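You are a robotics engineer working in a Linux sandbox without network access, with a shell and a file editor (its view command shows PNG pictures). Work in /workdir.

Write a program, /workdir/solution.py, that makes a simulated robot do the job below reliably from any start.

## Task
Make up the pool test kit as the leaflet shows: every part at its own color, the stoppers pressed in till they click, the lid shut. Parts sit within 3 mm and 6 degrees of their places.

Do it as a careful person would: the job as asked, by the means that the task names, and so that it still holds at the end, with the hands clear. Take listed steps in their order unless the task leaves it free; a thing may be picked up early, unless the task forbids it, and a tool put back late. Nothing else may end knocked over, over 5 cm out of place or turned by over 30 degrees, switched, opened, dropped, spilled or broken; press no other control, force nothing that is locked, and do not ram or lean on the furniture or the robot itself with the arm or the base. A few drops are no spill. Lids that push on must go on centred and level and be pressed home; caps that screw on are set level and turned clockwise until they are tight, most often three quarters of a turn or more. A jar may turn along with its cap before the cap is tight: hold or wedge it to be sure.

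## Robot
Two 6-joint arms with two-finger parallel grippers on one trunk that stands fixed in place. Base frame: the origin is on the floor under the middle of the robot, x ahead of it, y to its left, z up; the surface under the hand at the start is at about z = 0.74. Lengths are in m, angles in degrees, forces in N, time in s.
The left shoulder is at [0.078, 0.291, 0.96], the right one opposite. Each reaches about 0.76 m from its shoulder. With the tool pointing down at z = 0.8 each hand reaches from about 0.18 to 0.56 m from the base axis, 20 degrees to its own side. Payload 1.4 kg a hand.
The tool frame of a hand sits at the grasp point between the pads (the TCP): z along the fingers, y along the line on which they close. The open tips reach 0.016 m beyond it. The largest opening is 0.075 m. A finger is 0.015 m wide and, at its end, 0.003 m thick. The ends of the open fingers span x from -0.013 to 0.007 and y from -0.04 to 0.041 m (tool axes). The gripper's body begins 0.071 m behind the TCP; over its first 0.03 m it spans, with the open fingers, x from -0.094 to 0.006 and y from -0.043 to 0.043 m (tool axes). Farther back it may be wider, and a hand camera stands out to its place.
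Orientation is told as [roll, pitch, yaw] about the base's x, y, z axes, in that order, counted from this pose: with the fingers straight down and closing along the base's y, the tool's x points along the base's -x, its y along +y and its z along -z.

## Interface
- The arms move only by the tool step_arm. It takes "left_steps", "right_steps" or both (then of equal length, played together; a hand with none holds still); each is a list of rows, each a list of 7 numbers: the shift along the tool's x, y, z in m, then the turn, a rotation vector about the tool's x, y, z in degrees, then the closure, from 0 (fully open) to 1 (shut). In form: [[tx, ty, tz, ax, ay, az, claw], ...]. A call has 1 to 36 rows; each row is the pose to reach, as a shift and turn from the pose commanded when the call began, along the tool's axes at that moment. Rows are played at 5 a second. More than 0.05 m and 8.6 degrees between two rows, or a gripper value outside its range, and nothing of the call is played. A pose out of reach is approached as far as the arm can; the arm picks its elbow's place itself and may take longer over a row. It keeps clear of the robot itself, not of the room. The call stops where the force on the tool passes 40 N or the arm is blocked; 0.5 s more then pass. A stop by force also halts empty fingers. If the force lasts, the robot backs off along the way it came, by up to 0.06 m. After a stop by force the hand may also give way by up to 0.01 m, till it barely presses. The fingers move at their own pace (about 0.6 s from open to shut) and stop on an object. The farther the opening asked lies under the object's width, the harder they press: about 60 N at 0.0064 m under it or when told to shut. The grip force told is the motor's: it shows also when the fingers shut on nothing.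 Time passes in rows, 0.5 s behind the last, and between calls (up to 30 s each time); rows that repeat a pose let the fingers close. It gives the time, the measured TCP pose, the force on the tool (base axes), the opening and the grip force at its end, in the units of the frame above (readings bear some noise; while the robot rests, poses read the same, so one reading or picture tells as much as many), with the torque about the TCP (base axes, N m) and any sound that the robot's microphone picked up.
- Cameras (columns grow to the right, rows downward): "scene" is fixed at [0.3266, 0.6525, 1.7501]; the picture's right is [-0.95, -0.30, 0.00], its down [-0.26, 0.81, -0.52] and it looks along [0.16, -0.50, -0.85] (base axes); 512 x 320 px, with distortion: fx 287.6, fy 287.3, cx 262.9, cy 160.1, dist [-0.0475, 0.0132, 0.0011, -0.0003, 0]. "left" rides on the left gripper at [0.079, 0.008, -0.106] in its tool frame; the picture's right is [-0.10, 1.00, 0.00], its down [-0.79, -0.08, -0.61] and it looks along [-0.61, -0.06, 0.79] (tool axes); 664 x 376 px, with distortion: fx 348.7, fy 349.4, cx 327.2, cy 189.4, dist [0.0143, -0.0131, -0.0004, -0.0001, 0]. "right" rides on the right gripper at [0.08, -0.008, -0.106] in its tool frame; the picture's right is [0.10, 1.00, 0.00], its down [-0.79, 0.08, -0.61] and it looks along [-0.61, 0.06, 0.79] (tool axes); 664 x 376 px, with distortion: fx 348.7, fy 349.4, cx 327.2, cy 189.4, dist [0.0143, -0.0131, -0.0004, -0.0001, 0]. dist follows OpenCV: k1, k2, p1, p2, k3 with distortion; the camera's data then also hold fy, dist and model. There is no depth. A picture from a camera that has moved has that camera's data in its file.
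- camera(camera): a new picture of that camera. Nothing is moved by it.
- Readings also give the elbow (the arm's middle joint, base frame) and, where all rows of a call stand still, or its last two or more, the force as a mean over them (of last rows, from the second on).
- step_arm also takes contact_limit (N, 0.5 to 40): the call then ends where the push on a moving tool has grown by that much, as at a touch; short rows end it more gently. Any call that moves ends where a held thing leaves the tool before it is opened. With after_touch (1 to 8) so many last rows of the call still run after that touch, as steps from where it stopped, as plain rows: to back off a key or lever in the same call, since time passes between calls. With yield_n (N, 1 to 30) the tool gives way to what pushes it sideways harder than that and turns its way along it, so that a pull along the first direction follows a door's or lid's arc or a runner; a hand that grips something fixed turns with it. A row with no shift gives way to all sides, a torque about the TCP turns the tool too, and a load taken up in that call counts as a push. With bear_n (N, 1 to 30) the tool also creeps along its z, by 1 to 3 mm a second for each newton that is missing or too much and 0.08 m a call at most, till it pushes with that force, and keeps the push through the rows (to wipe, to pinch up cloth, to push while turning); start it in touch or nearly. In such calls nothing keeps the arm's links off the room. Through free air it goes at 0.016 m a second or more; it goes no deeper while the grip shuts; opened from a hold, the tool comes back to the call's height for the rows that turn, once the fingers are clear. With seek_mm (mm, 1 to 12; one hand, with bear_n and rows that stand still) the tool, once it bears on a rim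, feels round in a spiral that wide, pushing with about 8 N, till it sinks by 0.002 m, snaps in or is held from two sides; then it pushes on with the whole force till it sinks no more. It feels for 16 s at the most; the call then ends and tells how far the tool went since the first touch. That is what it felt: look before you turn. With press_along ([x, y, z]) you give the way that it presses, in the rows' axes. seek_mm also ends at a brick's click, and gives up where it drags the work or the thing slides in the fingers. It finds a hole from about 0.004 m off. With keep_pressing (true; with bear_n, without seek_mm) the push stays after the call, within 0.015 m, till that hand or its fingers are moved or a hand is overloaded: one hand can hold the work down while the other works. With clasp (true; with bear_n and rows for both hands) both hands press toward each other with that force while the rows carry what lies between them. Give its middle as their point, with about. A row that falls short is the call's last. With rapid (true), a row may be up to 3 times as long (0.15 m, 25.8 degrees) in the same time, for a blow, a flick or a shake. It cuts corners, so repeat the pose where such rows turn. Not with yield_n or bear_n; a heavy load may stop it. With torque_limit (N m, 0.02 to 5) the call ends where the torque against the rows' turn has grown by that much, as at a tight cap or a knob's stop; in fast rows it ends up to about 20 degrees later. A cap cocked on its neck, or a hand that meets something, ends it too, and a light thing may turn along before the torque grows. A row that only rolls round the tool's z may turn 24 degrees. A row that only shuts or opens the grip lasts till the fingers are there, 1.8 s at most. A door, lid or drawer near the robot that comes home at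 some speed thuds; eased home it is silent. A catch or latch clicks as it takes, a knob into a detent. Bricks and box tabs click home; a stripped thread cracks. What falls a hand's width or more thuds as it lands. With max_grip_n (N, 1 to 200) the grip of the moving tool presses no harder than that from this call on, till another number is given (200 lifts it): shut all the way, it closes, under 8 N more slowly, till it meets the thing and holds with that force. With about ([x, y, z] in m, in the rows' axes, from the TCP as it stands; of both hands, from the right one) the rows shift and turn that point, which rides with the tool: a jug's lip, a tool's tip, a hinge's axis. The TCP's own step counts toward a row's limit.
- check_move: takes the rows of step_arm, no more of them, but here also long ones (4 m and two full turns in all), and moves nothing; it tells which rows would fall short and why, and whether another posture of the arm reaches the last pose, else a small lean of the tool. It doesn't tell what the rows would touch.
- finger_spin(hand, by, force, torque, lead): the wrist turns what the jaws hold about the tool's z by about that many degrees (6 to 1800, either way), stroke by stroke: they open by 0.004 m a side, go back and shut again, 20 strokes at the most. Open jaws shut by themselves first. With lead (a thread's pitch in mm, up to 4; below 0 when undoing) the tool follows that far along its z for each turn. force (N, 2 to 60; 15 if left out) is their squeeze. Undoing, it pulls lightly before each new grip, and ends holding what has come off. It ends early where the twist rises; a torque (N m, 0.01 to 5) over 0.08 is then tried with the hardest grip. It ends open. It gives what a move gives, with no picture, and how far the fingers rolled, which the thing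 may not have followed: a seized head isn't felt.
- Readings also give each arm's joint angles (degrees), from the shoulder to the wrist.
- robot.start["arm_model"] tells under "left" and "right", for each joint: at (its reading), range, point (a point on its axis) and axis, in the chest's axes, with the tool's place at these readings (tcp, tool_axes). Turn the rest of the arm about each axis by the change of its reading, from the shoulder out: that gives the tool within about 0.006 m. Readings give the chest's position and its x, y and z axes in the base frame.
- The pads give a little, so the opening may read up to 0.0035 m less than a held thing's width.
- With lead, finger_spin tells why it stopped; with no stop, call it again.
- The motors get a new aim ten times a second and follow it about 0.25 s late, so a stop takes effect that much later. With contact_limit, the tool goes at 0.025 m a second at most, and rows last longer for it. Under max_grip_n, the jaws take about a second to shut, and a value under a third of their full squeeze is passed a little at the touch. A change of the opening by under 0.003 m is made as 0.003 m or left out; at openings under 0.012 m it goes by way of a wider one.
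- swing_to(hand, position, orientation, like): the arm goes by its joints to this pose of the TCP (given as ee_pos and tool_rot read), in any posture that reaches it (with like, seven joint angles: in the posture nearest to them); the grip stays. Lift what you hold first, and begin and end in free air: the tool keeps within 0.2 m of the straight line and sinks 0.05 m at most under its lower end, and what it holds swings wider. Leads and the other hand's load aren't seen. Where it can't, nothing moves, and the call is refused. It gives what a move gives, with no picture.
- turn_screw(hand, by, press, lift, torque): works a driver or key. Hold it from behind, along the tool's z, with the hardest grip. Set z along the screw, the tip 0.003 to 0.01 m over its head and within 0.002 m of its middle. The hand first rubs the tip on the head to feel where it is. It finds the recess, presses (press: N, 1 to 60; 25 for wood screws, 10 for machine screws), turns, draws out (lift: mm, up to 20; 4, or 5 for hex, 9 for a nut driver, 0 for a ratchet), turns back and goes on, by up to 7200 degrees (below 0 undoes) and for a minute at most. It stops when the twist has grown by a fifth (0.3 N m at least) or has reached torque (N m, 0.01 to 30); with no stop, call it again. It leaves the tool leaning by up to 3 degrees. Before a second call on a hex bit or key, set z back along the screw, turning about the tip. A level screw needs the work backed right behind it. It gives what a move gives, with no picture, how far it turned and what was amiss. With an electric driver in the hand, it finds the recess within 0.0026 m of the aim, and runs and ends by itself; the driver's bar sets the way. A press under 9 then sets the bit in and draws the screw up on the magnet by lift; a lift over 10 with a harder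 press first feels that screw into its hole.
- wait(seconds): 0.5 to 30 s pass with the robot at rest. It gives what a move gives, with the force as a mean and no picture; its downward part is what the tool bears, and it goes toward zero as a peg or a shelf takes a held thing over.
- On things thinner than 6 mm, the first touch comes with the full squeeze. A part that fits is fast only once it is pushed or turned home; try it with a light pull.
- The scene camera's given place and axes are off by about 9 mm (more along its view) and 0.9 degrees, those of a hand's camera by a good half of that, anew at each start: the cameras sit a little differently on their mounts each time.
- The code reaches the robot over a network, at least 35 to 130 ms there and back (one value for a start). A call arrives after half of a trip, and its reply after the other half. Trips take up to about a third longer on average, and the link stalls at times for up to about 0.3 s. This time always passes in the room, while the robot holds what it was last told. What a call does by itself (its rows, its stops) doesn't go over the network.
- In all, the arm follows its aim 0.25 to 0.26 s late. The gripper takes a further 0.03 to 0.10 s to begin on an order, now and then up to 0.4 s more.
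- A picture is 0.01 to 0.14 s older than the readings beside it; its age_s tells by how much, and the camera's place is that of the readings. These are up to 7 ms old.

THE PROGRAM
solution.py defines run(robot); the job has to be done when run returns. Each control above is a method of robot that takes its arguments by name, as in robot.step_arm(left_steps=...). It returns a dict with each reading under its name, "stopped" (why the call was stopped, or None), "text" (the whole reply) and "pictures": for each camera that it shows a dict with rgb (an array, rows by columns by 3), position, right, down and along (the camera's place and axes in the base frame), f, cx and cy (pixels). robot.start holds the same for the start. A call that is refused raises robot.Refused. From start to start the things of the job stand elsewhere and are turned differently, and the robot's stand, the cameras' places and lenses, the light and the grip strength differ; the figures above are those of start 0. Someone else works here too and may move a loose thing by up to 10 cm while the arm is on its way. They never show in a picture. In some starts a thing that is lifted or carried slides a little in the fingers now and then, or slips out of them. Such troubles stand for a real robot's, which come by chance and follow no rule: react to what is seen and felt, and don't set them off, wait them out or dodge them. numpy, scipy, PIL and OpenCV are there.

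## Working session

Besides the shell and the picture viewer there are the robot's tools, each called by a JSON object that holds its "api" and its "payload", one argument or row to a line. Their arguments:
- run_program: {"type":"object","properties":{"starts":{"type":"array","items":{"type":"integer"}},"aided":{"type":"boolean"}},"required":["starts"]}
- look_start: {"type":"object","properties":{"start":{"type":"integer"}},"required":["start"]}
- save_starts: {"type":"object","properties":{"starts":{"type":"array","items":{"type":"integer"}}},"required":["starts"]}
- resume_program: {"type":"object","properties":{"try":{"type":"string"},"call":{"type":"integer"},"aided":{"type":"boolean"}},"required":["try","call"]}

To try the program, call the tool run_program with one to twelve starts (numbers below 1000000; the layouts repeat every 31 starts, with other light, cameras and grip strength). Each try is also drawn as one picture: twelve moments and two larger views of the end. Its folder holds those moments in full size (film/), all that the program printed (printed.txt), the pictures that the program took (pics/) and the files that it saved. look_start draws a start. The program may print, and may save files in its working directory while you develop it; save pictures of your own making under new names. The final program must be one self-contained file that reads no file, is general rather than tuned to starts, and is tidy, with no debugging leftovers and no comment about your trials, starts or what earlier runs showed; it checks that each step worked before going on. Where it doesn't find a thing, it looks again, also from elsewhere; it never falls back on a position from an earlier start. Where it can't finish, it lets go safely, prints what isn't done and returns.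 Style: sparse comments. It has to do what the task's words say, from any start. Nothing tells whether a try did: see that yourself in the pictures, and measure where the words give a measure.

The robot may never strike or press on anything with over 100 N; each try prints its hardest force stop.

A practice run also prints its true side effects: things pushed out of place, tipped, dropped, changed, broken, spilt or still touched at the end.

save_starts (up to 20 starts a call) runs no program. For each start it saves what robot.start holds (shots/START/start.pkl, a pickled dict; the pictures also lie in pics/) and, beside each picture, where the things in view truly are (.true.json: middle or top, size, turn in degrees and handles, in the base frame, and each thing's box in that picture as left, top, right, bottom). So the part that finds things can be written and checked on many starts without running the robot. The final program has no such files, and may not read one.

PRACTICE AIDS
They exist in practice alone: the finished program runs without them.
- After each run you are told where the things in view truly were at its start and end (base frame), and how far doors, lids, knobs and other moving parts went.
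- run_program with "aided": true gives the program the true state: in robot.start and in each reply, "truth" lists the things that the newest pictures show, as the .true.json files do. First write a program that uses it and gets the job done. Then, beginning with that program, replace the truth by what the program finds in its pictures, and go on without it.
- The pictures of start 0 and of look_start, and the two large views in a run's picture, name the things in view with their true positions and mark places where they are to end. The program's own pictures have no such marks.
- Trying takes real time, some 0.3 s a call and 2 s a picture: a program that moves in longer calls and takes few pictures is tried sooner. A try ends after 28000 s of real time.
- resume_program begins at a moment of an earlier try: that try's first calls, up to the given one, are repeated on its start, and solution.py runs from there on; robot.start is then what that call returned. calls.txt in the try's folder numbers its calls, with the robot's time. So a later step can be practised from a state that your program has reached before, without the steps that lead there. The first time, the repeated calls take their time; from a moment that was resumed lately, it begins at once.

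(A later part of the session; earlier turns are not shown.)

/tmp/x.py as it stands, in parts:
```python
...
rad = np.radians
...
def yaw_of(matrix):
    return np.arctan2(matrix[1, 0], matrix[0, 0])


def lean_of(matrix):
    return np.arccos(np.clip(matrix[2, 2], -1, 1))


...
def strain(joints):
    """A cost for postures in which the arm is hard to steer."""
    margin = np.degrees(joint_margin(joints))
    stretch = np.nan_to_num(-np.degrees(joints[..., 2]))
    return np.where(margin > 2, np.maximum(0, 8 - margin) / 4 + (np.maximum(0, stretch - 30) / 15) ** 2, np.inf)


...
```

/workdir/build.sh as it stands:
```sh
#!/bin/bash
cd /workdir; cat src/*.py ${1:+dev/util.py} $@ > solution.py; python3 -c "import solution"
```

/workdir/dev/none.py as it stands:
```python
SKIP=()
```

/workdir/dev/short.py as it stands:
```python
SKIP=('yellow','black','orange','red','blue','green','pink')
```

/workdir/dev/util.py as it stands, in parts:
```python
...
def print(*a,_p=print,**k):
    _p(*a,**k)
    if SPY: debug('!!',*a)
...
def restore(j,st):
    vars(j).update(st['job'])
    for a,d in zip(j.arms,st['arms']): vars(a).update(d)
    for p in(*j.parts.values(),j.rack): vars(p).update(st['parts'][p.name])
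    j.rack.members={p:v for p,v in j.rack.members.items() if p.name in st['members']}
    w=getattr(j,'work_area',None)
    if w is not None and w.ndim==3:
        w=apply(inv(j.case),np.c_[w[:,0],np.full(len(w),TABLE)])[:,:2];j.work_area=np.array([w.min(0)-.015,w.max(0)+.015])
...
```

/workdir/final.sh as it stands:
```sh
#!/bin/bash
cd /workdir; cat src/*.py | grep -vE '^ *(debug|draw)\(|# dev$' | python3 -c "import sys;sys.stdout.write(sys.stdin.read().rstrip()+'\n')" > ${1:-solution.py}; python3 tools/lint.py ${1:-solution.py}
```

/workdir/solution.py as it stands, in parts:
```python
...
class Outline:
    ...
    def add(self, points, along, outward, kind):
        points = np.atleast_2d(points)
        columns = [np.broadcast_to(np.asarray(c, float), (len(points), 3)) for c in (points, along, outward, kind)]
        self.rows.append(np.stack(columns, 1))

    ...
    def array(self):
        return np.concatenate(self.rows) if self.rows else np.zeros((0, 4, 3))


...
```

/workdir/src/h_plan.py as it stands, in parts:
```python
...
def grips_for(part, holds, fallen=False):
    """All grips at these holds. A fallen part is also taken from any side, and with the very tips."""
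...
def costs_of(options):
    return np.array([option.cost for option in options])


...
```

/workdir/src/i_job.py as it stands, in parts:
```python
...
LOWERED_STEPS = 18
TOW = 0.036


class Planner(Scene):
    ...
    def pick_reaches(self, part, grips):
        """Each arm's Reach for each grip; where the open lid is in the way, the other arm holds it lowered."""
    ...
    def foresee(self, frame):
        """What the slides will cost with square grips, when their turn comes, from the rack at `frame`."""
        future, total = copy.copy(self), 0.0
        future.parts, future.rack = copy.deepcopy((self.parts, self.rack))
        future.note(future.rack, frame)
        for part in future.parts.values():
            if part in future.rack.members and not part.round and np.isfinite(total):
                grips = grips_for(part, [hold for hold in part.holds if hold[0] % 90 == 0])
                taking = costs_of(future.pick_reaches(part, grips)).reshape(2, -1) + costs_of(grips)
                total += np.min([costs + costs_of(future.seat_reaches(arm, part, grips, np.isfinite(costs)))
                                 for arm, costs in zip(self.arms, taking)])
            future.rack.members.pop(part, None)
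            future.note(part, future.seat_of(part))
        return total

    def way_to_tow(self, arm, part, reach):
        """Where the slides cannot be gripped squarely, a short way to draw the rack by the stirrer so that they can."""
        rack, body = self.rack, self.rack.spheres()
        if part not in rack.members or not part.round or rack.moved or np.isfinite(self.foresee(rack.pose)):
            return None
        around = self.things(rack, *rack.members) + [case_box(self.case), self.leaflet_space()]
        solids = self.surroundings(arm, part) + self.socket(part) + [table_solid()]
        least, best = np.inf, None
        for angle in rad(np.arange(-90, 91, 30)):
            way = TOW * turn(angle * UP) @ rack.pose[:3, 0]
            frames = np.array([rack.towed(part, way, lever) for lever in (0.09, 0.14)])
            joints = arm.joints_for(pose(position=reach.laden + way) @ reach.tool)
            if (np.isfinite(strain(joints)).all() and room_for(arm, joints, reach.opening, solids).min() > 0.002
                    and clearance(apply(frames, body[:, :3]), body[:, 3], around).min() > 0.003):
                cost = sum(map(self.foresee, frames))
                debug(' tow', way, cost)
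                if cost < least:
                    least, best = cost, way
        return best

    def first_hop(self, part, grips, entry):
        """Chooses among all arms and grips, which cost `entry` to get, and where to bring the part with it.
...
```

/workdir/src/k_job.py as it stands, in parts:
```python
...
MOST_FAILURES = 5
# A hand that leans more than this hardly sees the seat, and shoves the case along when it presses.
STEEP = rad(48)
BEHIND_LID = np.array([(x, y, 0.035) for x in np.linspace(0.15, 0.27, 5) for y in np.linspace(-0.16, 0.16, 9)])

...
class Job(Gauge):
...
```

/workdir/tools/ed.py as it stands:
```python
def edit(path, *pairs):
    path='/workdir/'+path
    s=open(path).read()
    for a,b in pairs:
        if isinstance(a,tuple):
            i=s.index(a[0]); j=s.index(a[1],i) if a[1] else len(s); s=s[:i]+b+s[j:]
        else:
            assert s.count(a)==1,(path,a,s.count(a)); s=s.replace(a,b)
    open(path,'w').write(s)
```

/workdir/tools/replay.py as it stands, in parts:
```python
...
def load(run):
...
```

```bash
cd /workdir && sed -n 80,165p runs/072_start197/debug.txt | cut -c1-150; grep -n "candidates rack" runs/072_start*/debug.txt | cut -c1-200; sed -n 251,262p runs/072_start197/debug.txt | cut -c1-170;  sed -n 285,292p runs/072_start197/debug.txt | cut -c1-170; grep -c dab runs/072_start197/debug.txt; awk '/yellow slide right/{f=1} f' runs/072_start197/debug.txt | grep -E "dab|down|slide|stopper" | head
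```

```text
[178 51s] stirrer right tilt 40.0 0.014 lid False open 0.038
[178 53s]  tow [-0.04  0.    0.  ] inf
[178 53s]  tow [-0.03 -0.01  0.  ] inf
[178 54s]  tow [-0.02 -0.03  0.  ] inf
[178 54s]  tow [-0.   -0.04  0.  ] inf
[178 55s]  tow [ 0.01 -0.03  0.  ] 27.309
[182 56s]  seen 0.912 62 [-1.15 -1.   -0.41  5.13  3.47 -0.04]
[185 56s]  seen 0.75 57 [ 0.49  0.67 -0.49 -6.78 -3.86  0.03]
[187 56s]  gap 12.7 [-1.4  0.2 -0.6]
[188 56s]  towed [ 0.02 -2.92  0.53] 0.013 [ 3.8 -0.7  0. ]
[191 56s]  held 0.678 61 -0.173 [ 0.02  0.54 -0.14  6.49 -0.64 -1.77] true [0.674, -0.351, 0.895] tilt 0 z [0.849, 0.941]
[191 56s]  plan 0.016 entry 0.0 own 0.0 station 0 1
[194 56s]  watcher 0.325 0.667 [-0.08  0.25  0.1 ]
[196 56s]  held 0.633 57 -0.029 [-0.12  0.8  -0.    8.87  1.37 -2.33] true [0.49, -0.191, 0.836] tilt 0 z [0.79, 0.882]
[196 56s]  case right 0.994 178 [-0.74  0.53  0.21 -0.37  1.86  1.16]
[198 56s]  case left 1.0 55 [-3.02 -1.26 -0.05  0.41  4.38 -0.88]
[198 56s]  side 0.778 42 0.074 [-0.68  0.04 -0.01  0.05  3.83 -0.  ]
[198 56s]  held 0.622 56 -0.044 [-0.01  0.71  0.22  7.62  0.27 -1.97] true [0.49, -0.191, 0.836] tilt 0 z [0.79, 0.882]
[198 56s]  rel [ 0.29  0.25 45.27 -0.59  2.32  3.18]
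[201 57s]  held 0.633 57 0.36 [-0.04 -0.23  0.45 -7.27 -0.95  2.53] true [0.49, -0.191, 0.822] tilt 1 z [0.776, 0.868]
[201 57s]  case right 0.989 184 [ 0.23 -1.1   0.05 -0.81  2.14 -2.89]
[203 57s]  case left 1.0 52 [-3.04 -1.21  0.05  0.58  5.06 -1.34]
[203 57s]  side 0.764 42 0.075 [-0.08  0.03  0.34  0.06 -0.53  0.  ]
[203 57s]  held 0.644 58 0.297 [-0.02 -0.22  0.26 -7.45 -0.49  2.61] true [0.49, -0.191, 0.822] tilt 1 z [0.775, 0.868]
[203 57s]  rel [ -0.25  -0.58  30.73 -15.65  -1.98   1.65]
[204 57s]  dab (0, 0) [-0.05  0.24 -9.86] [-0.2 -0.2  0.1]
[205 57s]  down [-0.46 -1.41  1.29] [-2.6 -1.3  4.3]
[210 57s]  case left 0.979 47 [-2.96 -1.17  0.01  0.75  5.43 -1.07]
[212 57s]  case right 0.991 209 [ 0.29 -1.32  0.05 -0.38  1.96 -3.26]
[212 57s]  done 0.702 [(39, np.int64(55)), (38, np.int64(54))] [  0.2    0.08  -0.26  45.15 -79.17   1.51] true [0.487, -0.193, 0.79] tilt 6 z [0.743,
[212 57s] !! stirrer: it sits askew.
[212 59s]  plan 0.036 entry 0.019 own 0.0 station 0 1
[212 59s] stirrer right tilt 15.0 0.014 lid False open 0.038
[216 59s]  seen 0.731 49 [-0.57  0.12  0.28 -0.37  8.54  1.87]
[219 59s]  seen 0.686 48 [-1.16 -1.24  0.81 -8.34  1.65 -2.92]
[220 59s]  gap 12.7 [-1.7 -0.5  0.4]
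[223 59s]  held 0.719 69 -0.004 [-0.66  0.21  0.2   4.3   2.44 -0.85] true [0.487, -0.192, 0.899] tilt 6 z [0.852, 0.946]
[223 60s]  plan 0.016 entry 0.0 own 0.0 station 0 1
[226 60s]  watcher 0.312 0.667 [-0.07  0.26  0.1 ]
[228 60s]  held 0.531 51 0.223 [  0.94  -0.54   0.59  -7.21 -11.61   1.3 ] true [0.492, -0.189, 0.833] tilt 2 z [0.787, 0.879]
[228 60s]  case right 1.0 241 [ 0.12 -0.31 -0.21 -1.82 -0.32  0.87]
[230 60s]  case left 1.0 71 [-2.27 -1.11  0.09  0.21  3.99 -1.26]
[230 60s]  side 0.739 51 0.09 [  3.84  -0.01  -1.11   0.33 -28.24   0.  ]
[230 60s]  held 0.562 54 0.283 [-0.1  -0.43  0.17 -8.68 -1.07  1.68] true [0.492, -0.189, 0.833] tilt 2 z [0.787, 0.879]
[230 60s]  rel [  3.48   0.54  43.41  -8.76 -27.69   2.06]
[233 60s]  held 0.458 44 0.258 [-0.07 -0.15  0.15 -0.63 -0.32  0.  ] true [0.489, -0.19, 0.82] tilt 1 z [0.774, 0.867]
[233 60s]  case right 0.991 233 [ 1.02 -1.51  0.11 -0.76  0.14 -3.62]
[235 60s]  case left 0.985 67 [-2.28 -1.08  0.03  0.56  4.68 -1.75]
[235 61s]  side 0.759 44 0.084 [-0.05  0.02 -1.02  0.1   0.91 -0.  ]
[235 61s]  held 0.479 46 0.167 [-0.07 -0.46 -0.91 -5.34 -1.39  0.85] true [0.489, -0.19, 0.82] tilt 1 z [0.774, 0.867]
[235 61s]  rel [-1.29  1.05 29.37  2.33  3.21  3.  ]
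[236 61s]  dab (0, 0) [ -0.01  -1.49 -10.63] [0.4 0.6 2.5]
[237 61s]  down [ 1.23 -0.61  1.41] [1.4 0.3 4.5]
[242 61s]  case left 1.0 67 [-2.46 -1.19 -0.03  0.81  4.67 -1.84]
[244 61s]  case right 1.0 248 [ 1.12 -0.78  0.78  0.16 -1.01 -2.48]
[244 61s]  done 0.676 [(36, np.int64(53)), (36, np.int64(53))] [ -0.47  -0.09  -0.84 -52.89  84.19   0.91] true [0.493, -0.189, 0.79] tilt 6 z [0.743,
[244 61s] !! stirrer: it sits askew.
[244 62s]  plan 0.096 entry 0.079 own 0.0 station 0 1
[244 62s] stirrer right tilt 15.0 0.014 lid False open 0.038
[248 62s]  seen 0.894 59 [ 0.79  0.07  0.45 -5.24  5.21  0.68]
[251 62s]  seen 0.884 61 [  1.09  -1.19   1.02   6.57 -14.9    1.53]
[253 62s]  gap 12.7 [-1.2 -0.1 -0.2]
[256 62s]  held 0.729 70 0.46 [-0.03  0.75 -0.83 12.63 -6.02 -2.57] true [0.495, -0.19, 0.897] tilt 6 z [0.85, 0.944]
[256 63s]  plan 0.016 entry 0.0 own 0.0 station 0 1
[259 63s]  watcher 0.309 0.667 [-0.01  0.28  0.08]
[261 63s]  held 0.635 61 0.168 [ -0.58  -0.77  -0.94 -10.97  -6.39   2.07] true [0.489, -0.19, 0.834] tilt 2 z [0.788, 0.881]
[261 63s]  case right 1.0 241 [ 0.25 -0.12 -0.03 -1.19  0.88 -0.62]
[263 63s]  case left 0.889 24 [-1.97 -1.66  0.24  0.16  1.62 -2.29]
[263 63s]  side 0.767 46 0.112 [-1.47  0.03 -0.11  0.33 23.03 -0.  ]
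[263 63s]  held 0.629 61 0.143 [ -0.08  -0.81  -1.01 -11.38  -8.16   2.28] true [0.489, -0.19, 0.834] tilt 2 z [0.788, 0.881]
[263 63s]  rel [ -2.38  -0.05  43.7  -21.81  21.85   0.07]
[266 63s]  held 0.546 53 0.095 [  0.11  -0.88   0.24 -11.47  -3.46   2.2 ] true [0.489, -0.19, 0.82] tilt 1 z [0.774, 0.866]
[266 63s]  case right 0.991 231 [ 1.14 -1.07  0.76 -0.14 -0.37 -2.97]
[268 64s]  case left 0.889 24 [-2.01 -1.8   0.25 -0.27  2.92 -2.26]
[268 64s]  side 0.837 41 0.114 [-0.16 -0.   -0.85  0.07  1.77 -0.  ]
[268 64s]  held 0.515 50 0.149 [  0.03  -0.89   0.42 -10.65  -3.18   1.94] true [0.489, -0.19, 0.82] tilt 1 z [0.774, 0.866]
[268 64s]  rel [-1.57  0.96 30.39  2.96 11.66  1.67]
[269 64s]  dab (0, 0) [ 0.07 -1.27 -9.76] [1.1 1.3 0.2]
[270 64s]  down [ 0.03 -1.03  0.77] [0.2 1.  4.3]
[275 64s]  case left 0.885 23 [-2.22 -1.51 -0.43  0.2   4.3  -1.99]
[277 64s]  case right 1.0 245 [ 0.83 -1.45  0.43 -0.88  0.07 -2.92]
[277 64s]  done 0.76 [(34, np.int64(39)), (36, np.int64(52))] [ 0.24 -0.23 -0.36 -3.24  9.07 -0.05] true [0.491, -0.191, 0.79] tilt 0 z [0.744, 0.836]
[277 66s]  plan 0.022 entry 0.008 own 0.0 station 0 1
[277 66s] tube right tilt 15.0 0.025 lid False open 0.049
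[281 66s]  seen 0.68 85 [0.79 0.96 0.11 0.23 0.46 0.05]
[284 67s]  seen 0.64 80 [ 0.54  0.41 -0.13 -1.1   0.78  0.26]
runs/072_start104/debug.txt:16:[91 22s]  candidates rack ['0.84 0.677,-0.271 0', '0.52 0.660,-0.264 0', '0.42 0.693,-0.281 0']
runs/072_start104/debug.txt:208:[302 79s]  candidates rack ['0.75 0.655,-0.277 0', '0.72 0.651,-0.282 0', '0.23 0.689,-0.193 0']
runs/072_start135/debug.txt:19:[104 24s]  candidates rack ['0.81 0.677,-0.270 0', '0.42 0.694,-0.279 0', '0.41 0.656,-0.268 0']
runs/072_start135/debug.txt:173:[322 78s]  candidates rack ['0.77 0.650,-0.277 0', '0.28 0.639,-0.213 0', '0.27 0.670,-0.277 0']
runs/072_start197/debug.txt:16:[85 22s]  candidates rack ['0.76 0.669,-0.268 0', '0.38 0.638,-0.266 0', '0.28 0.632,-0.357 0']
runs/072_start197/debug.txt:251:[404 82s]  candidates rack ['0.90 0.682,-0.297 0', '0.85 0.677,-0.298 0', '0.45 0.707,-0.292 0']
runs/072_start42/debug.txt:20:[111 24s]  candidates rack ['0.83 0.676,-0.269 0', '0.60 0.688,-0.272 0', '0.58 0.657,-0.266 0']
runs/072_start42/debug.txt:181:[349 77s]  candidates rack ['0.85 0.650,-0.282 0', '0.62 0.664,-0.273 0', '0.43 0.705,-0.197 0']
runs/072_start73/debug.txt:16:[88 22s]  candidates rack ['0.81 0.677,-0.270 0', '0.39 0.654,-0.267 0', '0.30 0.707,-0.294 0']
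runs/072_start73/debug.txt:215:[303 81s]  candidates rack ['0.79 0.650,-0.280 0', '0.48 0.662,-0.268 0', '0.25 0.632,-0.263 0']
[404 82s]  candidates rack ['0.90 0.682,-0.297 0', '0.85 0.677,-0.298 0', '0.45 0.707,-0.292 0']
[404 84s]  plan 14.0 entry 5.534 own 7.35 station 0 1
[404 84s] yellow slide right tilt 45.0 0.022 lid True open 0.046
[408 84s]  tab 0.05 18
[410 84s]  led 0.05 [-4.28  0.66 -0.11] [ 1.9 -2.1 -2.1] {}
[413 84s]  seen 1.0 74 [ -1.94  -0.38  -2.07  20.8  -15.92  -1.68]
[416 84s]  seen 0.928 77 [ 3.04  0.73  1.75 -7.96 -1.32 -0.42]
[418 84s]  gap 20.8 [-3.9 -0.6  0.6]
[421 84s]  held 0.723 68 -1.007 [-0.82  2.11 -1.23  7.16  4.88 -1.23] true [0.689, -0.25, 0.89] tilt 5 z [0.846, 0.934]
[423 84s]  raised 0.05 [-1.52 -1.02  1.83] [-11.8  10.3  -1.6] {}
[425 84s]  released 
[427 84s]  plan 1.116 entry 0.0 own 0.0 station 0 1
[448 86s]  plan 4.917 entry 0.133 own 1.75 station 0 1
[448 86s] red slide right tilt 45.0 0.022 lid False open 0.046
[452 87s]  seen 1.0 71 [ 0.65 -2.14 -1.49 21.76 -1.32 22.58]
[455 87s]  seen 0.963 79 [ 0.48  4.74  0.63 11.77 -1.02  2.69]
[457 87s]  gap 21.1 [-2.1  0.   0.4]
[460 87s]  held 0.787 74 -0.224 [-1.13  0.58 -0.15  3.11 11.69 -3.18] true [0.682, -0.299, 0.894] tilt 4 z [0.85, 0.938]
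[460 87s]  plan 2.71 entry 0.0 own 0.0 station 0 1
[463 87s]  watcher 0.902 1.0 [0.04 0.23 0.04]
26
[404 84s] yellow slide right tilt 45.0 0.022 lid True open 0.046
[440 86s]  dab (0, 0) [ 0.18 -0.26 -9.31] [-0.8  0.3  1.1]
[441 86s]  down [-0.91  0.23 -1.09] [0.4 0.6 0.1]
[448 86s] red slide right tilt 45.0 0.022 lid False open 0.046
[473 89s]  dab (0, 0) [ 0.62 -0.6  -8.63] [-0.5  0.8  0.5]
[474 89s]  down [-0.38 -1.16 -2.34] [ 0.8 -0.1  0.5]
[481 93s] yellow stopper right tilt 15.0 0.024 lid False open 0.048
[505 94s]  dab (0, 0) [ 0.26 -0.44 -4.6 ] [-0.4 -0.2  3.8]
[506 94s]  down [-0.53  0.39 -1.81] [-0.4 -0.8  4.7]
[513 96s] red stopper right tilt 15.0 0.024 lid False open 0.048
```

```bash
cd /workdir && cat > tools/e.py <<'E'
from ed import edit
edit('src/i_job.py',
 ("TOW = 0.036\n","""TOW = 0.042
# A hand that leans more than this hardly sees the seat, and shoves the case along when it presses.
STEEP = rad(48)
"""),
 ('''                grips = grips_for(part, [hold for hold in part.holds if hold[0] % 90 == 0])
                taking = costs_of(future.pick_reaches(part, grips)).reshape(2, -1) + costs_of(grips)
''','''                grips = grips_for(part, [hold for hold in part.holds if (hold[0] + 10) % 90 < 20])
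                own = [grip.cost + 10 * (lean_of(-grip.tool) > STEEP) for grip in grips]
                taking = costs_of(future.pick_reaches(part, grips)).reshape(2, -1) + own
'''),
 ('"""What the slides will cost with square grips, when','"""What the slides will cost with fairly square grips, when'),
 ("rad(np.arange(-90, 91, 30))","rad(np.arange(-75, 76, 15))"),
 ("(0.09, 0.14)","(0.095, 0.125)"),
 ("if (np.isfinite(strain(joints)).all() and","if (strain(joints).max() < 4 and"))
edit('src/k_job.py',
 ("""# A hand that leans more than this hardly sees the seat, and shoves the case along when it presses.
STEEP = rad(48)
""",""))
E
cd tools && python3 e.py && cd .. && ./build.sh dev/none.py && cat > tools/s15.py <<'E'
from replay import *
import glob,multiprocessing as mp,time
def one(run):
    out=[];S.debug=lambda*a:out.append(f'{a[1][0]*1e3:.0f},{a[1][1]*1e3:.0f}:{a[2]:.0f}') if a[0]==' tow' else 0
    L=pickle.load(open(f'/workdir/runs/{run}/log.pkl','rb'))
    j=Job(types.SimpleNamespace(start=L['start']))
    for m in sorted(L['marks']):
        restore(j,pickle.loads(L['marks'][m]))
        if j.parts['purple'].placed: break
    p=j.parts['stirrer'];G=j.grips[p];opt=j.pick_reaches(p,G);i,_,_=j.first_hop(p,G,costs_of(opt))
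    t=time.time();w=j.way_to_tow(j.arms[i//len(G)],p,opt[i])
    return f'{run} yaw {np.degrees(yaw_of(j.rack.pose)):.0f} {w if w is None else w*1e3} {time.time()-t:.0f}s '+' '.join(out)
runs=[r.split('/')[-2] for r in sorted(glob.glob('/workdir/runs/0[67]*_start*/log.pkl')) if int(r.split('start')[1].split('/')[0])%31==11]
with mp.Pool(4) as P:
    for o in P.imap(one,runs): print(o,flush=True)
E
cd tools && time python3 s15.py; cd ..; for r in runs/*_start2 runs/*_start33 runs/*_start64 runs/*_start95; do echo $r; [ -f $r/debug.txt ] && awk '/yellow slide (right|left)/{f=1} /stopper (right|left)/{f=0} f' $r/debug.txt | grep -E "dab|!!|slide" | cut -c1-90 | head -12; done | tail -40
```

```text
065_start73 yaw -104 [ 11.32 -40.45   0.  ] 13s -42,-0:49 -40,-11:49 -36,-21:46 -29,-30:inf -21,-37:inf -10,-41:40 0,-42:37 11,-40:33
069_start135 yaw -104 [ 11.42 -40.42   0.  ] 13s -42,-1:49 -40,-11:49 -36,-21:46 -29,-30:inf -21,-37:inf -10,-41:41 1,-42:37 11,-40:33
069_start166 yaw -104 [ 11.79 -40.31   0.  ] 13s -42,-1:50 -40,-12:49 -36,-22:46 -29,-30:inf -20,-37:inf -10,-41:40 1,-42:37 12,-40:32
069_start197 yaw -105 [ 11.06 -40.52   0.  ] 13s -42,-0:51 -41,-11:52 -36,-21:44 -30,-30:inf -21,-36:inf -11,-41:45 0,-42:37 11,-41:36
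069_start42 yaw -105 [ 10.99 -40.54   0.  ] 13s -42,-0:49 -41,-11:49 -36,-21:43 -30,-30:inf -21,-36:inf -11,-41:42 0,-42:37 11,-41:35
070_start135 yaw -101 [ 13.46 -39.78   0.  ] 14s -42,-3:55 -40,-13:48 -35,-23:inf -28,-32:inf -19,-38:49 -8,-41:37 3,-42:34 13,-40:27
070_start197 yaw -105 [ 10.95 -40.55   0.  ] 13s -42,-0:51 -41,-11:52 -36,-21:44 -30,-30:inf -21,-36:inf -11,-41:45 0,-42:37 11,-41:36
070_start228 yaw -98 [ 15.67 -38.97   0.  ] 14s -42,-5:56 -39,-16:inf -34,-25:inf -26,-33:inf -16,-39:40 -6,-42:37 5,-42:28 16,-39:26
070_start259 yaw -101 [ 13.46 -39.78   0.  ] 13s -42,-3:56 -40,-13:49 -35,-23:inf -28,-32:inf -19,-38:51 -8,-41:37 3,-42:36 13,-40:27
071_start104 yaw -104 [ 11.57 -40.38   0.  ] 13s -42,-1:50 -40,-12:49 -36,-22:45 -29,-30:inf -20,-37:inf -10,-41:40 1,-42:37 12,-40:33
071_start135 yaw -103 [ 12.52 -40.09   0.  ] 13s -42,-2:54 -40,-13:48 -35,-22:inf -28,-31:inf -19,-37:inf -9,-41:38 2,-42:37 13,-40:28
071_start197 yaw -102 [ 13.24 -39.86   0.  ] 13s -42,-2:56 -40,-13:49 -35,-23:inf -28,-31:inf -19,-38:inf -8,-41:38 2,-42:37 13,-40:28
071_start228 yaw -105 [ 11.19 -40.48   0.  ] 13s -42,-0:49 -40,-11:49 -36,-21:45 -29,-30:inf -21,-37:inf -11,-41:41 0,-42:37 11,-40:33
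071_start259 yaw -106 [ 10.25 -40.73   0.  ] 13s -42,1:48 -41,-10:49 -37,-20:43 -30,-29:inf -22,-36:inf -11,-40:45 -1,-42:37 10,-41:36
071_start73 yaw -104 [ 11.27 -40.46   0.  ] 12s -42,-0:48 -40,-11:48 -36,-21:46 -29,-30:inf -21,-37:inf -10,-41:40 0,-42:37 11,-40:32
072_start104 yaw -105 [ 11.21 -40.48   0.  ] 13s -42,-0:49 -40,-11:49 -36,-21:46 -29,-30:inf -21,-37:inf -11,-41:41 0,-42:37 11,-40:33
072_start135 yaw -106 [ 10.25 -40.73   0.  ] 13s -42,1:48 -41,-10:49 -37,-20:43 -30,-29:inf -22,-36:inf -11,-40:45 -1,-42:37 10,-41:36
072_start197 yaw -98 [  5.22 -41.67   0.  ] 12s -42,-5:60 -39,-16:inf -33,-25:inf -26,-33:inf -16,-39:38 -6,-42:37 5,-42:26
072_start42 yaw -104 [ 11.41 -40.42   0.  ] 12s -42,-1:50 -40,-11:50 -36,-21:46 -29,-30:inf -21,-37:inf -10,-41:41 1,-42:37 11,-40:34
072_start73 yaw -104 [ 11.29 -40.45   0.  ] 12s -42,-0:49 -40,-11:49 -36,-21:46 -29,-30:inf -21,-37:inf -10,-41:40 0,-42:37 11,-40:33
[606 171s]  dab (0, 0) [ 0.53  0.13 -8.28] [-0.1  0.1  0.8]
runs/035_start2
[515 103s] yellow slide right tilt 60.0 0.004 lid True open 0.028
[552 105s]  dab (0, 0) [ 4.07  5.75 -2.37] [-0.6 -1.7  4.5]
[553 105s]  dab (0, 0) [ 3.98  3.07 -1.74] [-0.7 -0.4  2.4]
[554 105s]  dab (-1.7, 0) [ 0.57  3.8  -2.23] [-0.6 -1.3  3.3]
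[555 105s]  dab (1.7, 0) [ 0.85  0.09 -1.14] [-1.2 -0.6  3.9]
[556 105s]  dab (0, 1.5) [-1.36  1.42 -1.15] [0.6 0.5 2.6]
[557 105s]  dab (0, -1.5) [ 2.34  0.34 -3.49] [ 0.4 -0.4  1.2]
[558 105s]  dab (-2.5, 1.7) [-0.1   3.58 -2.07] [-0.9 -1.2  2.5]
[559 106s]  dab (2.5, -1.7) [ 2.71 -1.83 -5.87] [0.6 1.2 1. ]
[572 107s]  dab (0, 0) [ 1.01  1.18 -9.04] [ 1.1 -0.1  0.2]
[575 107s] !! yellow slide: it did not go in.
[593 109s]  dab (0, 0) [ 0.05  1.31 -9.03] [-0.1 -0.3  0.3]
runs/048_start2
runs/049_start2
runs/*_start33
runs/062_start64
[488 107s] yellow slide right tilt 60.0 0.004 lid True open 0.028
[523 110s]  dab (0, 0) [ 4.43  4.31 -1.95] [-1.2 -1.3  2.5]
[524 110s]  dab (0, 0) [ 3.    2.89 -1.36] [-0.5 -0.1  2.9]
[525 110s]  dab (-1.7, 0) [ 1.8   4.53 -1.44] [-0.3 -1.2  3.1]
[526 110s]  dab (1.7, 0) [ 1.88  0.44 -1.47] [0.1 0.4 2.8]
[527 110s]  dab (0, 1.5) [-0.36  1.45 -1.49] [-0.1  0.4  2.7]
[528 110s]  dab (0, -1.5) [ 2.94  1.15 -1.54] [-0.2 -0.6  2.6]
[529 110s]  dab (-2.5, 1.7) [-1.23  3.32 -1.38] [-0.2 -0.8  3.7]
[530 110s]  dab (2.5, -1.7) [ 1.76 -2.23 -1.46] [-1.7 -0.1  1.9]
[531 110s]  dab (2.5, 1.7) [-0.91 -1.72 -1.7 ] [ 0.7 -0.8  3.1]
[532 110s]  dab (-2.5, -1.7) [ 3.32  2.98 -1.42] [4.3 0.6 3. ]
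[533 110s]  dab (-4, 0) [ 0.65  4.29 -1.5 ] [ 0.6 -0.3  3.3]
runs/065_start64
[474 115s] yellow slide right tilt 60.0 0.004 lid True open 0.028
[515 118s]  dab (0, 0) [-2.45  1.3  -9.9 ] [ 5.5  1.8 -0.7]
[523 120s] red slide right tilt 60.0 0.004 lid False open 0.028
[552 123s]  dab (0, 0) [ 0.77 -0.37 -7.82] [-0.2  0.2  1.1]
runs/067_start95
[474 101s] yellow slide right tilt 60.0 0.004 lid True open 0.028
[515 104s]  dab (0, 0) [ -0.29  -0.32 -11.22] [ 0.4 -2.  -0.3]
[523 105s] red slide right tilt 60.0 0.004 lid False open 0.028
[553 108s]  dab (0, 0) [-1.07  0.71 -9.67] [0.2 0.3 1.9]
real	1m11.805s
user	2m21.008s
sys	0m0.698s
```

```bash
cd /workdir && ./build.sh dev/short.py
```

```text
(no output)
```

{"api": "run_program", "payload": {
  "starts": [104,135,228,259],
  "aided": true
}}

```text
start 104: the program ran to its end; ended at 840 s after 491 calls; force stops 0; side effects: none; picture: runs/073_start104/film.png
truly, at the start (base frame, m): green reagent bottle middle [0.35, 0.158, 0.782], turned 76.0 degrees; red reagent bottle middle [0.541, 0.34, 0.782], turned 119.0 degrees; purple reagent bottle middle [0.335, 0.305, 0.782], turned 144.0 degrees; yellow reagent bottle middle [0.572, 0.167, 0.782], turned -25.0 degrees; black reagent bottle middle [0.469, 0.216, 0.782], turned -177.0 degrees; blue reagent bottle middle [0.627, 0.12, 0.782], turned -160.0 degrees; pink reagent bottle middle [0.429, 0.148, 0.782], turned 139.0 degrees; orange reagent bottle middle [0.567, 0.234, 0.782], turned 29.0 degrees; large brown reagent bottle middle [0.501, -0.453, 0.788], turned -92.0 degrees; large white reagent bottle middle [0.647, -0.396, 0.788], turned 88.0 degrees; twin comparator block middle [0.334, -0.297, 0.78], turned 86.0 degrees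; red color slide middle [0.674, -0.272, 0.79], turned -106.0 degrees; yellow color slide middle [0.687, -0.223, 0.79], turned -106.0 degrees; sample tube middle [0.341, -0.099, 0.778], turned -46.0 degrees; stirrer middle [0.662, -0.32, 0.792], turned -106.0 degrees; red stopper middle [0.411, -0.258, 0.751], turned -30.0 degrees
truly, at the end (base frame, m): green reagent bottle middle [0.35, 0.158, 0.782], turned 76.0 degrees; red reagent bottle middle [0.541, 0.34, 0.782], turned 119.0 degrees; purple reagent bottle middle [0.493, -0.096, 0.786], turned 65.0 degrees; yellow reagent bottle middle [0.572, 0.167, 0.782], turned -25.0 degrees; black reagent bottle middle [0.469, 0.216, 0.782], turned -177.0 degrees; blue reagent bottle middle [0.627, 0.12, 0.782], turned -160.0 degrees; pink reagent bottle middle [0.429, 0.148, 0.782], turned 139.0 degrees; orange reagent bottle middle [0.567, 0.234, 0.782], turned 29.0 degrees; large brown reagent bottle middle [0.542, -0.141, 0.792], turned -112.0 degrees; large white reagent bottle middle [0.543, -0.192, 0.792], turned 149.0 degrees; twin comparator block middle [0.438, -0.074, 0.784], turned -90.0 degrees; red color slide middle [0.438, -0.06, 0.796], turned -90.0 degrees; yellow color slide middle [0.438, -0.088, 0.796], turned -90.0 degrees; sample tube middle [0.491, -0.14, 0.782], turned -59.0 degrees; stirrer middle [0.491, -0.191, 0.79], turned -89.0 degrees; red stopper middle [0.438, -0.034, 0.827], turned 0.0 degrees
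The kit is made up and its lid is shut.

start 135: the program ran to its end; ended at 826 s after 483 calls; force stops 0; side effects: none; picture: runs/073_start135/film.png
truly, at the start (base frame, m): green reagent bottle middle [0.35, 0.158, 0.782], turned 76.0 degrees; red reagent bottle middle [0.541, 0.34, 0.782], turned 119.0 degrees; purple reagent bottle middle [0.335, 0.305, 0.782], turned 144.0 degrees; yellow reagent bottle middle [0.572, 0.167, 0.782], turned -25.0 degrees; black reagent bottle middle [0.469, 0.216, 0.782], turned -177.0 degrees; blue reagent bottle middle [0.627, 0.12, 0.782], turned -160.0 degrees; pink reagent bottle middle [0.429, 0.148, 0.782], turned 139.0 degrees; orange reagent bottle middle [0.567, 0.234, 0.782], turned 29.0 degrees; large brown reagent bottle middle [0.501, -0.453, 0.788], turned -92.0 degrees; large white reagent bottle middle [0.647, -0.396, 0.788], turned 88.0 degrees; twin comparator block middle [0.334, -0.297, 0.78], turned 86.0 degrees; red color slide middle [0.674, -0.272, 0.79], turned -106.0 degrees; yellow color slide middle [0.687, -0.223, 0.79], turned -106.0 degrees; sample tube middle [0.341, -0.099, 0.778], turned -46.0 degrees; stirrer middle [0.662, -0.32, 0.792], turned -106.0 degrees; red stopper middle [0.411, -0.258, 0.751], turned -30.0 degrees
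truly, at the end (base frame, m): green reagent bottle middle [0.35, 0.158, 0.782], turned 76.0 degrees; red reagent bottle middle [0.541, 0.34, 0.782], turned 119.0 degrees; purple reagent bottle middle [0.493, -0.096, 0.786], turned 65.0 degrees; yellow reagent bottle middle [0.572, 0.167, 0.782], turned -25.0 degrees; black reagent bottle middle [0.469, 0.216, 0.782], turned -177.0 degrees; blue reagent bottle middle [0.627, 0.12, 0.782], turned -160.0 degrees; pink reagent bottle middle [0.429, 0.148, 0.782], turned 139.0 degrees; orange reagent bottle middle [0.567, 0.234, 0.782], turned 29.0 degrees; large brown reagent bottle middle [0.542, -0.14, 0.792], turned -112.0 degrees; large white reagent bottle middle [0.542, -0.191, 0.792], turned 148.0 degrees; twin comparator block middle [0.437, -0.075, 0.784], turned -90.0 degrees; red color slide middle [0.437, -0.061, 0.796], turned -90.0 degrees; yellow color slide middle [0.437, -0.09, 0.796], turned -91.0 degrees; sample tube middle [0.491, -0.14, 0.782], turned -66.0 degrees; stirrer middle [0.491, -0.191, 0.79], turned -83.0 degrees; red stopper middle [0.437, -0.035, 0.827], turned -10.0 degrees
The kit is made up and its lid is shut.

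start 228: the program ran to its end; ended at 830 s after 476 calls; force stops 0; side effects: none; picture: runs/073_start228/film.png
truly, at the start (base frame, m): green reagent bottle middle [0.35, 0.158, 0.782], turned 76.0 degrees; red reagent bottle middle [0.541, 0.34, 0.782], turned 119.0 degrees; purple reagent bottle middle [0.335, 0.305, 0.782], turned 144.0 degrees; yellow reagent bottle middle [0.572, 0.167, 0.782], turned -25.0 degrees; black reagent bottle middle [0.469, 0.216, 0.782], turned -177.0 degrees; blue reagent bottle middle [0.627, 0.12, 0.782], turned -160.0 degrees; pink reagent bottle middle [0.429, 0.148, 0.782], turned 139.0 degrees; orange reagent bottle middle [0.567, 0.234, 0.782], turned 29.0 degrees; large brown reagent bottle middle [0.501, -0.453, 0.788], turned -92.0 degrees; large white reagent bottle middle [0.647, -0.396, 0.788], turned 88.0 degrees; twin comparator block middle [0.334, -0.297, 0.78], turned 86.0 degrees; red color slide middle [0.674, -0.272, 0.79], turned -106.0 degrees; yellow color slide middle [0.687, -0.223, 0.79], turned -106.0 degrees; sample tube middle [0.341, -0.099, 0.778], turned -46.0 degrees; stirrer middle [0.662, -0.32, 0.792], turned -106.0 degrees; red stopper middle [0.411, -0.258, 0.751], turned -30.0 degrees
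truly, at the end (base frame, m): green reagent bottle middle [0.35, 0.158, 0.782], turned 76.0 degrees; red reagent bottle middle [0.541, 0.34, 0.782], turned 119.0 degrees; purple reagent bottle middle [0.492, -0.096, 0.786], turned 66.0 degrees; yellow reagent bottle middle [0.572, 0.167, 0.782], turned -25.0 degrees; black reagent bottle middle [0.469, 0.216, 0.782], turned -177.0 degrees; blue reagent bottle middle [0.627, 0.12, 0.782], turned -160.0 degrees; pink reagent bottle middle [0.429, 0.148, 0.782], turned 139.0 degrees; orange reagent bottle middle [0.567, 0.234, 0.782], turned 29.0 degrees; large brown reagent bottle middle [0.542, -0.142, 0.792], turned -112.0 degrees; large white reagent bottle middle [0.542, -0.19, 0.792], turned 51.0 degrees; twin comparator block middle [0.438, -0.074, 0.784], turned -90.0 degrees; red color slide middle [0.437, -0.06, 0.796], turned -90.0 degrees; yellow color slide middle [0.437, -0.088, 0.796], turned -91.0 degrees; sample tube middle [0.49, -0.14, 0.782], turned -68.0 degrees; stirrer middle [0.491, -0.191, 0.79], turned -81.0 degrees; red stopper middle [0.438, -0.034, 0.827], turned -30.0 degrees
The kit is made up and its lid is shut.

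start 259: the program ran to its end; ended at 822 s after 475 calls; force stops 0; side effects: none; picture: runs/073_start259/film.png
truly, at the start (base frame, m): green reagent bottle middle [0.35, 0.158, 0.782], turned 76.0 degrees; red reagent bottle middle [0.541, 0.34, 0.782], turned 119.0 degrees; purple reagent bottle middle [0.335, 0.305, 0.782], turned 144.0 degrees; yellow reagent bottle middle [0.572, 0.167, 0.782], turned -25.0 degrees; black reagent bottle middle [0.469, 0.216, 0.782], turned -177.0 degrees; blue reagent bottle middle [0.627, 0.12, 0.782], turned -160.0 degrees; pink reagent bottle middle [0.429, 0.148, 0.782], turned 139.0 degrees; orange reagent bottle middle [0.567, 0.234, 0.782], turned 29.0 degrees; large brown reagent bottle middle [0.501, -0.453, 0.788], turned -92.0 degrees; large white reagent bottle middle [0.647, -0.396, 0.788], turned 88.0 degrees; twin comparator block middle [0.334, -0.297, 0.78], turned 86.0 degrees; red color slide middle [0.674, -0.272, 0.79], turned -106.0 degrees; yellow color slide middle [0.687, -0.223, 0.79], turned -106.0 degrees; sample tube middle [0.341, -0.099, 0.778], turned -46.0 degrees; stirrer middle [0.662, -0.32, 0.792], turned -106.0 degrees; red stopper middle [0.411, -0.258, 0.751], turned -30.0 degrees
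truly, at the end (base frame, m): red reagent bottle middle [0.541, 0.34, 0.782], turned 119.0 degrees; purple reagent bottle middle [0.492, -0.096, 0.786], turned 65.0 degrees; yellow reagent bottle middle [0.572, 0.167, 0.782], turned -25.0 degrees; black reagent bottle middle [0.469, 0.216, 0.782], turned -177.0 degrees; blue reagent bottle middle [0.627, 0.12, 0.782], turned -160.0 degrees; orange reagent bottle middle [0.567, 0.234, 0.782], turned 29.0 degrees; large brown reagent bottle middle [0.542, -0.141, 0.792], turned -112.0 degrees; large white reagent bottle middle [0.542, -0.192, 0.792], turned 139.0 degrees; twin comparator block middle [0.437, -0.074, 0.784], turned -90.0 degrees; red color slide middle [0.437, -0.059, 0.796], turned -91.0 degrees; yellow color slide middle [0.438, -0.088, 0.796], turned -90.0 degrees; sample tube middle [0.49, -0.14, 0.782], turned -68.0 degrees; stirrer middle [0.491, -0.191, 0.79], turned -81.0 degrees; red stopper middle [0.437, -0.034, 0.827], turned -20.0 degrees; yellow stopper middle [0.437, -0.114, 0.827], turned -70.0 degrees; teal stopper middle [0.49, -0.14, 0.823], turned -163.0 degrees
The kit is made up and its lid is shut.
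```

```bash
cd /workdir && python3 - <<'E'
import pickle,glob,numpy as np
for r in sorted(glob.glob('runs/073_start*')):
    L=pickle.load(open(r+'/log.pkl','rb'));seq=[]
    names=set()
    for e in L['log']:
        for t in e['truth'] or []:
            names.add(t['name'])
            if t['name']=='red color slide' and t['centre'][0]>.6 and t['centre'][2]<.793:
                k=(tuple(t['centre'][:2]),t.get('yaw',t.get('turn')))
                if not seq or seq[-1]!=k: seq.append(k)
    print(r,seq,[n for n in names if 'rack' in n or 'stand' in n], round(np.hypot(*(np.array(seq[-1][0])-seq[0][0])),3))
E
grep -hE "slide (right|left)|towed" runs/073_start*/debug.txt | cut -c1-100; for r in runs/073_start*; do awk '/yellow slide right/{f=1} /stopper right/{f=0} f' $r/debug.txt | grep -c dab; done; ./final.sh; cp solution.py snap/final_074.py; diff snap/final_068.py solution.py
```

```text
runs/073_start104 [((0.674, -0.272), -106.0), ((0.677, -0.308), -100.0), ((0.676, -0.308), -99.0)] [] 0.036
runs/073_start135 [((0.674, -0.272), -106.0), ((0.677, -0.308), -99.0), ((0.677, -0.308), -98.0)] [] 0.036
runs/073_start228 [((0.674, -0.272), -106.0), ((0.677, -0.308), -99.0), ((0.677, -0.309), -98.0)] [] 0.037
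runs/073_start259 [((0.674, -0.272), -106.0), ((0.677, -0.31), -99.0)] [] 0.038
[198 59s]  towed [-1.24 -1.08 -1.03] 0.012 [ 2.3 -0.4  0.2]
[327 74s] yellow slide right tilt 45.0 0.022 lid True open 0.046
[372 76s] red slide right tilt 45.0 0.022 lid False open 0.046
[195 59s]  towed [ 0.52 -2.5   0.07] 0.012 [ 3.9 -1.1  0.2]
[318 75s] yellow slide right tilt 45.0 0.022 lid True open 0.046
[362 78s] red slide right tilt 45.0 0.022 lid False open 0.046
[182 56s]  towed [-1.47 -1.89 -0.73] 0.012 [ 1.4 -0.5 -0.7]
[310 70s] yellow slide right tilt 45.0 0.022 lid True open 0.046
[354 73s] red slide right tilt 45.0 0.022 lid False open 0.046
[176 54s]  towed [-0.58 -1.03  0.04] 0.012 [ 1.6 -0.4 -0.8]
[307 70s] yellow slide right tilt 45.0 0.022 lid True open 0.046
[353 73s] red slide right tilt 45.0 0.022 lid False open 0.046
2
2
2
2
undefined []
unused local outline 750 {'glare'}
2704 lines
734c734,735
<         (yaw + angle, (0, 0, 0.08), 0.022, 1 + abs(angle) / 8) for yaw in (90, -90) for angle in (0, 16, -16, 30, -30)]
---
>         (yaw + angle, turn(rad(yaw + angle) * UP) @ (abs(angle) / 12 * MM, 0, 0.08), 0.022, 1 + 0.7 * abs(angle))
>         for yaw in (90, -90) for angle in (0, 8, -8, 16, -16, 24, -24)]
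805a807
>     moved = False
811c813,819
<     solids = Slide.solids
---
>     solids, spheres = Slide.solids, Slide.spheres
> 
>     def towed(self, member, way, lever=0.11):
>         """Its pose once the member has drawn it this way; it trails like a cart with its axle `lever` behind."""
>         place = self.members[member][:3, 3]
>         x, y, _ = lever * self.pose[:3, 0] + way
>         return standing(*(apply(self.pose, place) + way)[:2], np.arctan2(y, x)) @ shift(-place[0])
1869a1878,1880
> TOW = 0.042
> # A hand that leans more than this hardly sees the seat, and shoves the case along when it presses.
> STEEP = rad(48)
1924a1936,1970
>     def foresee(self, frame):
>         """What the slides will cost with fairly square grips, when their turn comes, from the rack at `frame`."""
>         future, total = copy.copy(self), 0.0
>         future.parts, future.rack = copy.deepcopy((self.parts, self.rack))
>         future.note(future.rack, frame)
>         for part in future.parts.values():
>             if part in future.rack.members and not part.round and np.isfinite(total):
>                 grips = grips_for(part, [hold for hold in part.holds if (hold[0] + 10) % 90 < 20])
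>                 own = [grip.cost + 10 * (lean_of(-grip.tool) > STEEP) for grip in grips]
>                 taking = costs_of(future.pick_reaches(part, grips)).reshape(2, -1) + own
>                 total += np.min([costs + costs_of(future.seat_reaches(arm, part, grips, np.isfinite(costs)))
>                                  for arm, costs in zip(self.arms, taking)])
>             future.rack.members.pop(part, None)
>             future.note(part, future.seat_of(part))
>         return total
> 
>     def way_to_tow(self, arm, part, reach):
>         """Where the slides cannot be gripped squarely, a short way to draw the rack by the stirrer so that they can."""
>         rack, body = self.rack, self.rack.spheres()
>         if part not in rack.members or not part.round or rack.moved or np.isfinite(self.foresee(rack.pose)):
>             return None
>         around = self.things(rack, *rack.members) + [case_box(self.case), self.leaflet_space()]
>         solids = self.surroundings(arm, part) + self.socket(part) + [table_solid()]
>         least, best = np.inf, None
>         for angle in rad(np.arange(-75, 76, 15)):
>             way = TOW * turn(angle * UP) @ rack.pose[:3, 0]
>             frames = np.array([rack.towed(part, way, lever) for lever in (0.095, 0.125)])
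>             joints = arm.joints_for(pose(position=reach.laden + way) @ reach.tool)
>             if (strain(joints).max() < 4 and room_for(arm, joints, reach.opening, solids).min() > 0.002
>                     and clearance(apply(frames, body[:, :3]), body[:, 3], around).min() > 0.003):
>                 cost = sum(map(self.foresee, frames))
>                 if cost < least:
>                     least, best = cost, way
>         return best
> 
1983c2029
<         """Fits a part that rests near `prior`."""
---
>         """Fits a part that rests near `prior`. Seen aslant, a slide's glaring rim hides how far off it is."""
1985,1986c2031,2036
<         middle = shift(*apply(prior, part.height / 2 * UP * (lean_of(prior) > 0.5)))
<         doubt = spread_at(sigmas((6, 6, 1.5), (lean, lean, 6)), inv(middle) @ prior)
---
>         middle = apply(prior, part.height / 2 * UP * (lean_of(prior) > 0.5))
>         ray = unit((middle - picture.eye) * [1, 1, 0])
>         aslant = part in self.rack.members and not part.round and 0.17 < abs(ray @ prior[:3, 0]) < 0.75
>         depth, spin = (0.3, 0.7) if aslant else (6, 6)
>         along_ray = pose(turn(np.arctan2(ray[1], ray[0]) * UP), middle)
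>         doubt = spread_at(sigmas((depth, 6, 1.5), (lean, lean, spin)), inv(along_ray) @ prior)
2164,2165d2213
< # A hand that leans more than this hardly sees the seat, and shoves the case along when it presses.
< STEEP = rad(48)
2208c2256
<         part.sought = True
---
>         part.sought, thing.moved = True, False
2257a2306
>         tow = self.way_to_tow(arm, part, reach)
2274a2324,2325
>         if tow is not None:
>             tool = self.tow_rack(arm, part, tool, tow)
2280a2332,2339
>     def tow_rack(self, arm, part, tool, way):
>         """Draws the rack along by the held stirrer and slackens the pull; gives the tool's new pose."""
>         self.note(self.rack, self.rack.towed(part, way))
>         self.rack.moved = True
>         with contextlib.suppress(Trouble):
>             arm.glide(shifted(tool, [way * (1 + 0.003 / TOW), way]), 0.004, touching=True)
>         return shift(*way) @ tool
> 
2373c2432,2435
<         """Sets the part down lightly at and round its mouth; gives the tool's pose with which it went in, or None."""
---
>         """Sets the part down lightly at and round its mouth; gives the tool's pose with which it went in, or None.
> 
>         A part that sinks far from the mouth has gone down beside it.
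>         """
2383c2445
<                 return aim
---
>                 return aim if np.linalg.norm(landed[:2]) < 0.0065 else None
2506c2568
<                 elif part.lost:
---
>                 elif part.lost or part in self.rack.members and self.rack.moved:
```

View /workdir/runs/073_start135/film.png

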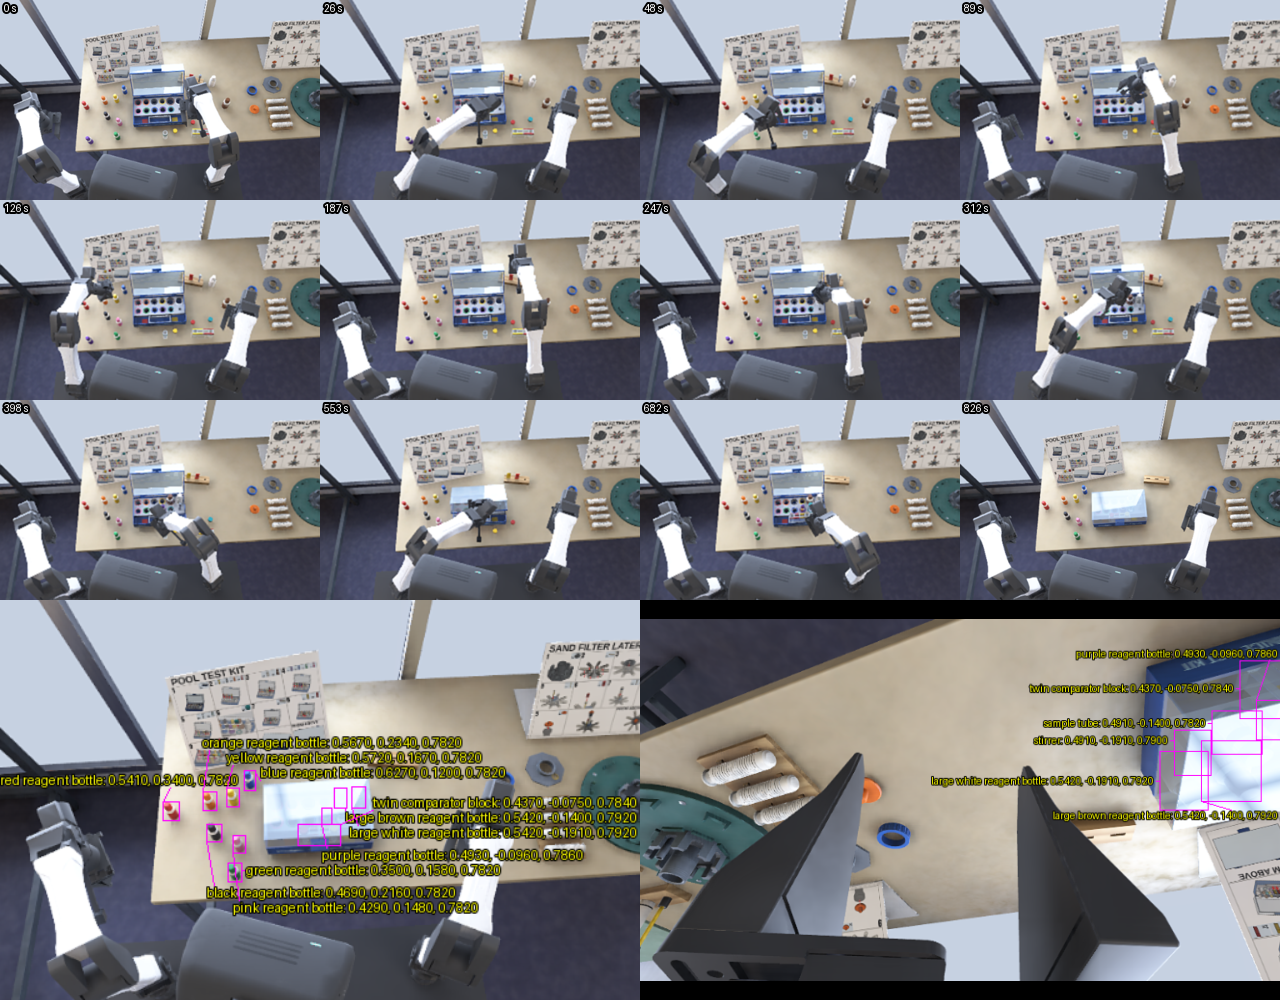

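```bash
cd /workdir && cmp solution.py snap/final_074.py && grep -cE "debug\(|SPY|SKIP" solution.py; awk 'length>120' solution.py | wc -l; rm -rf snap/src_074; cp -r src snap/src_074
```

```text
0
0
```

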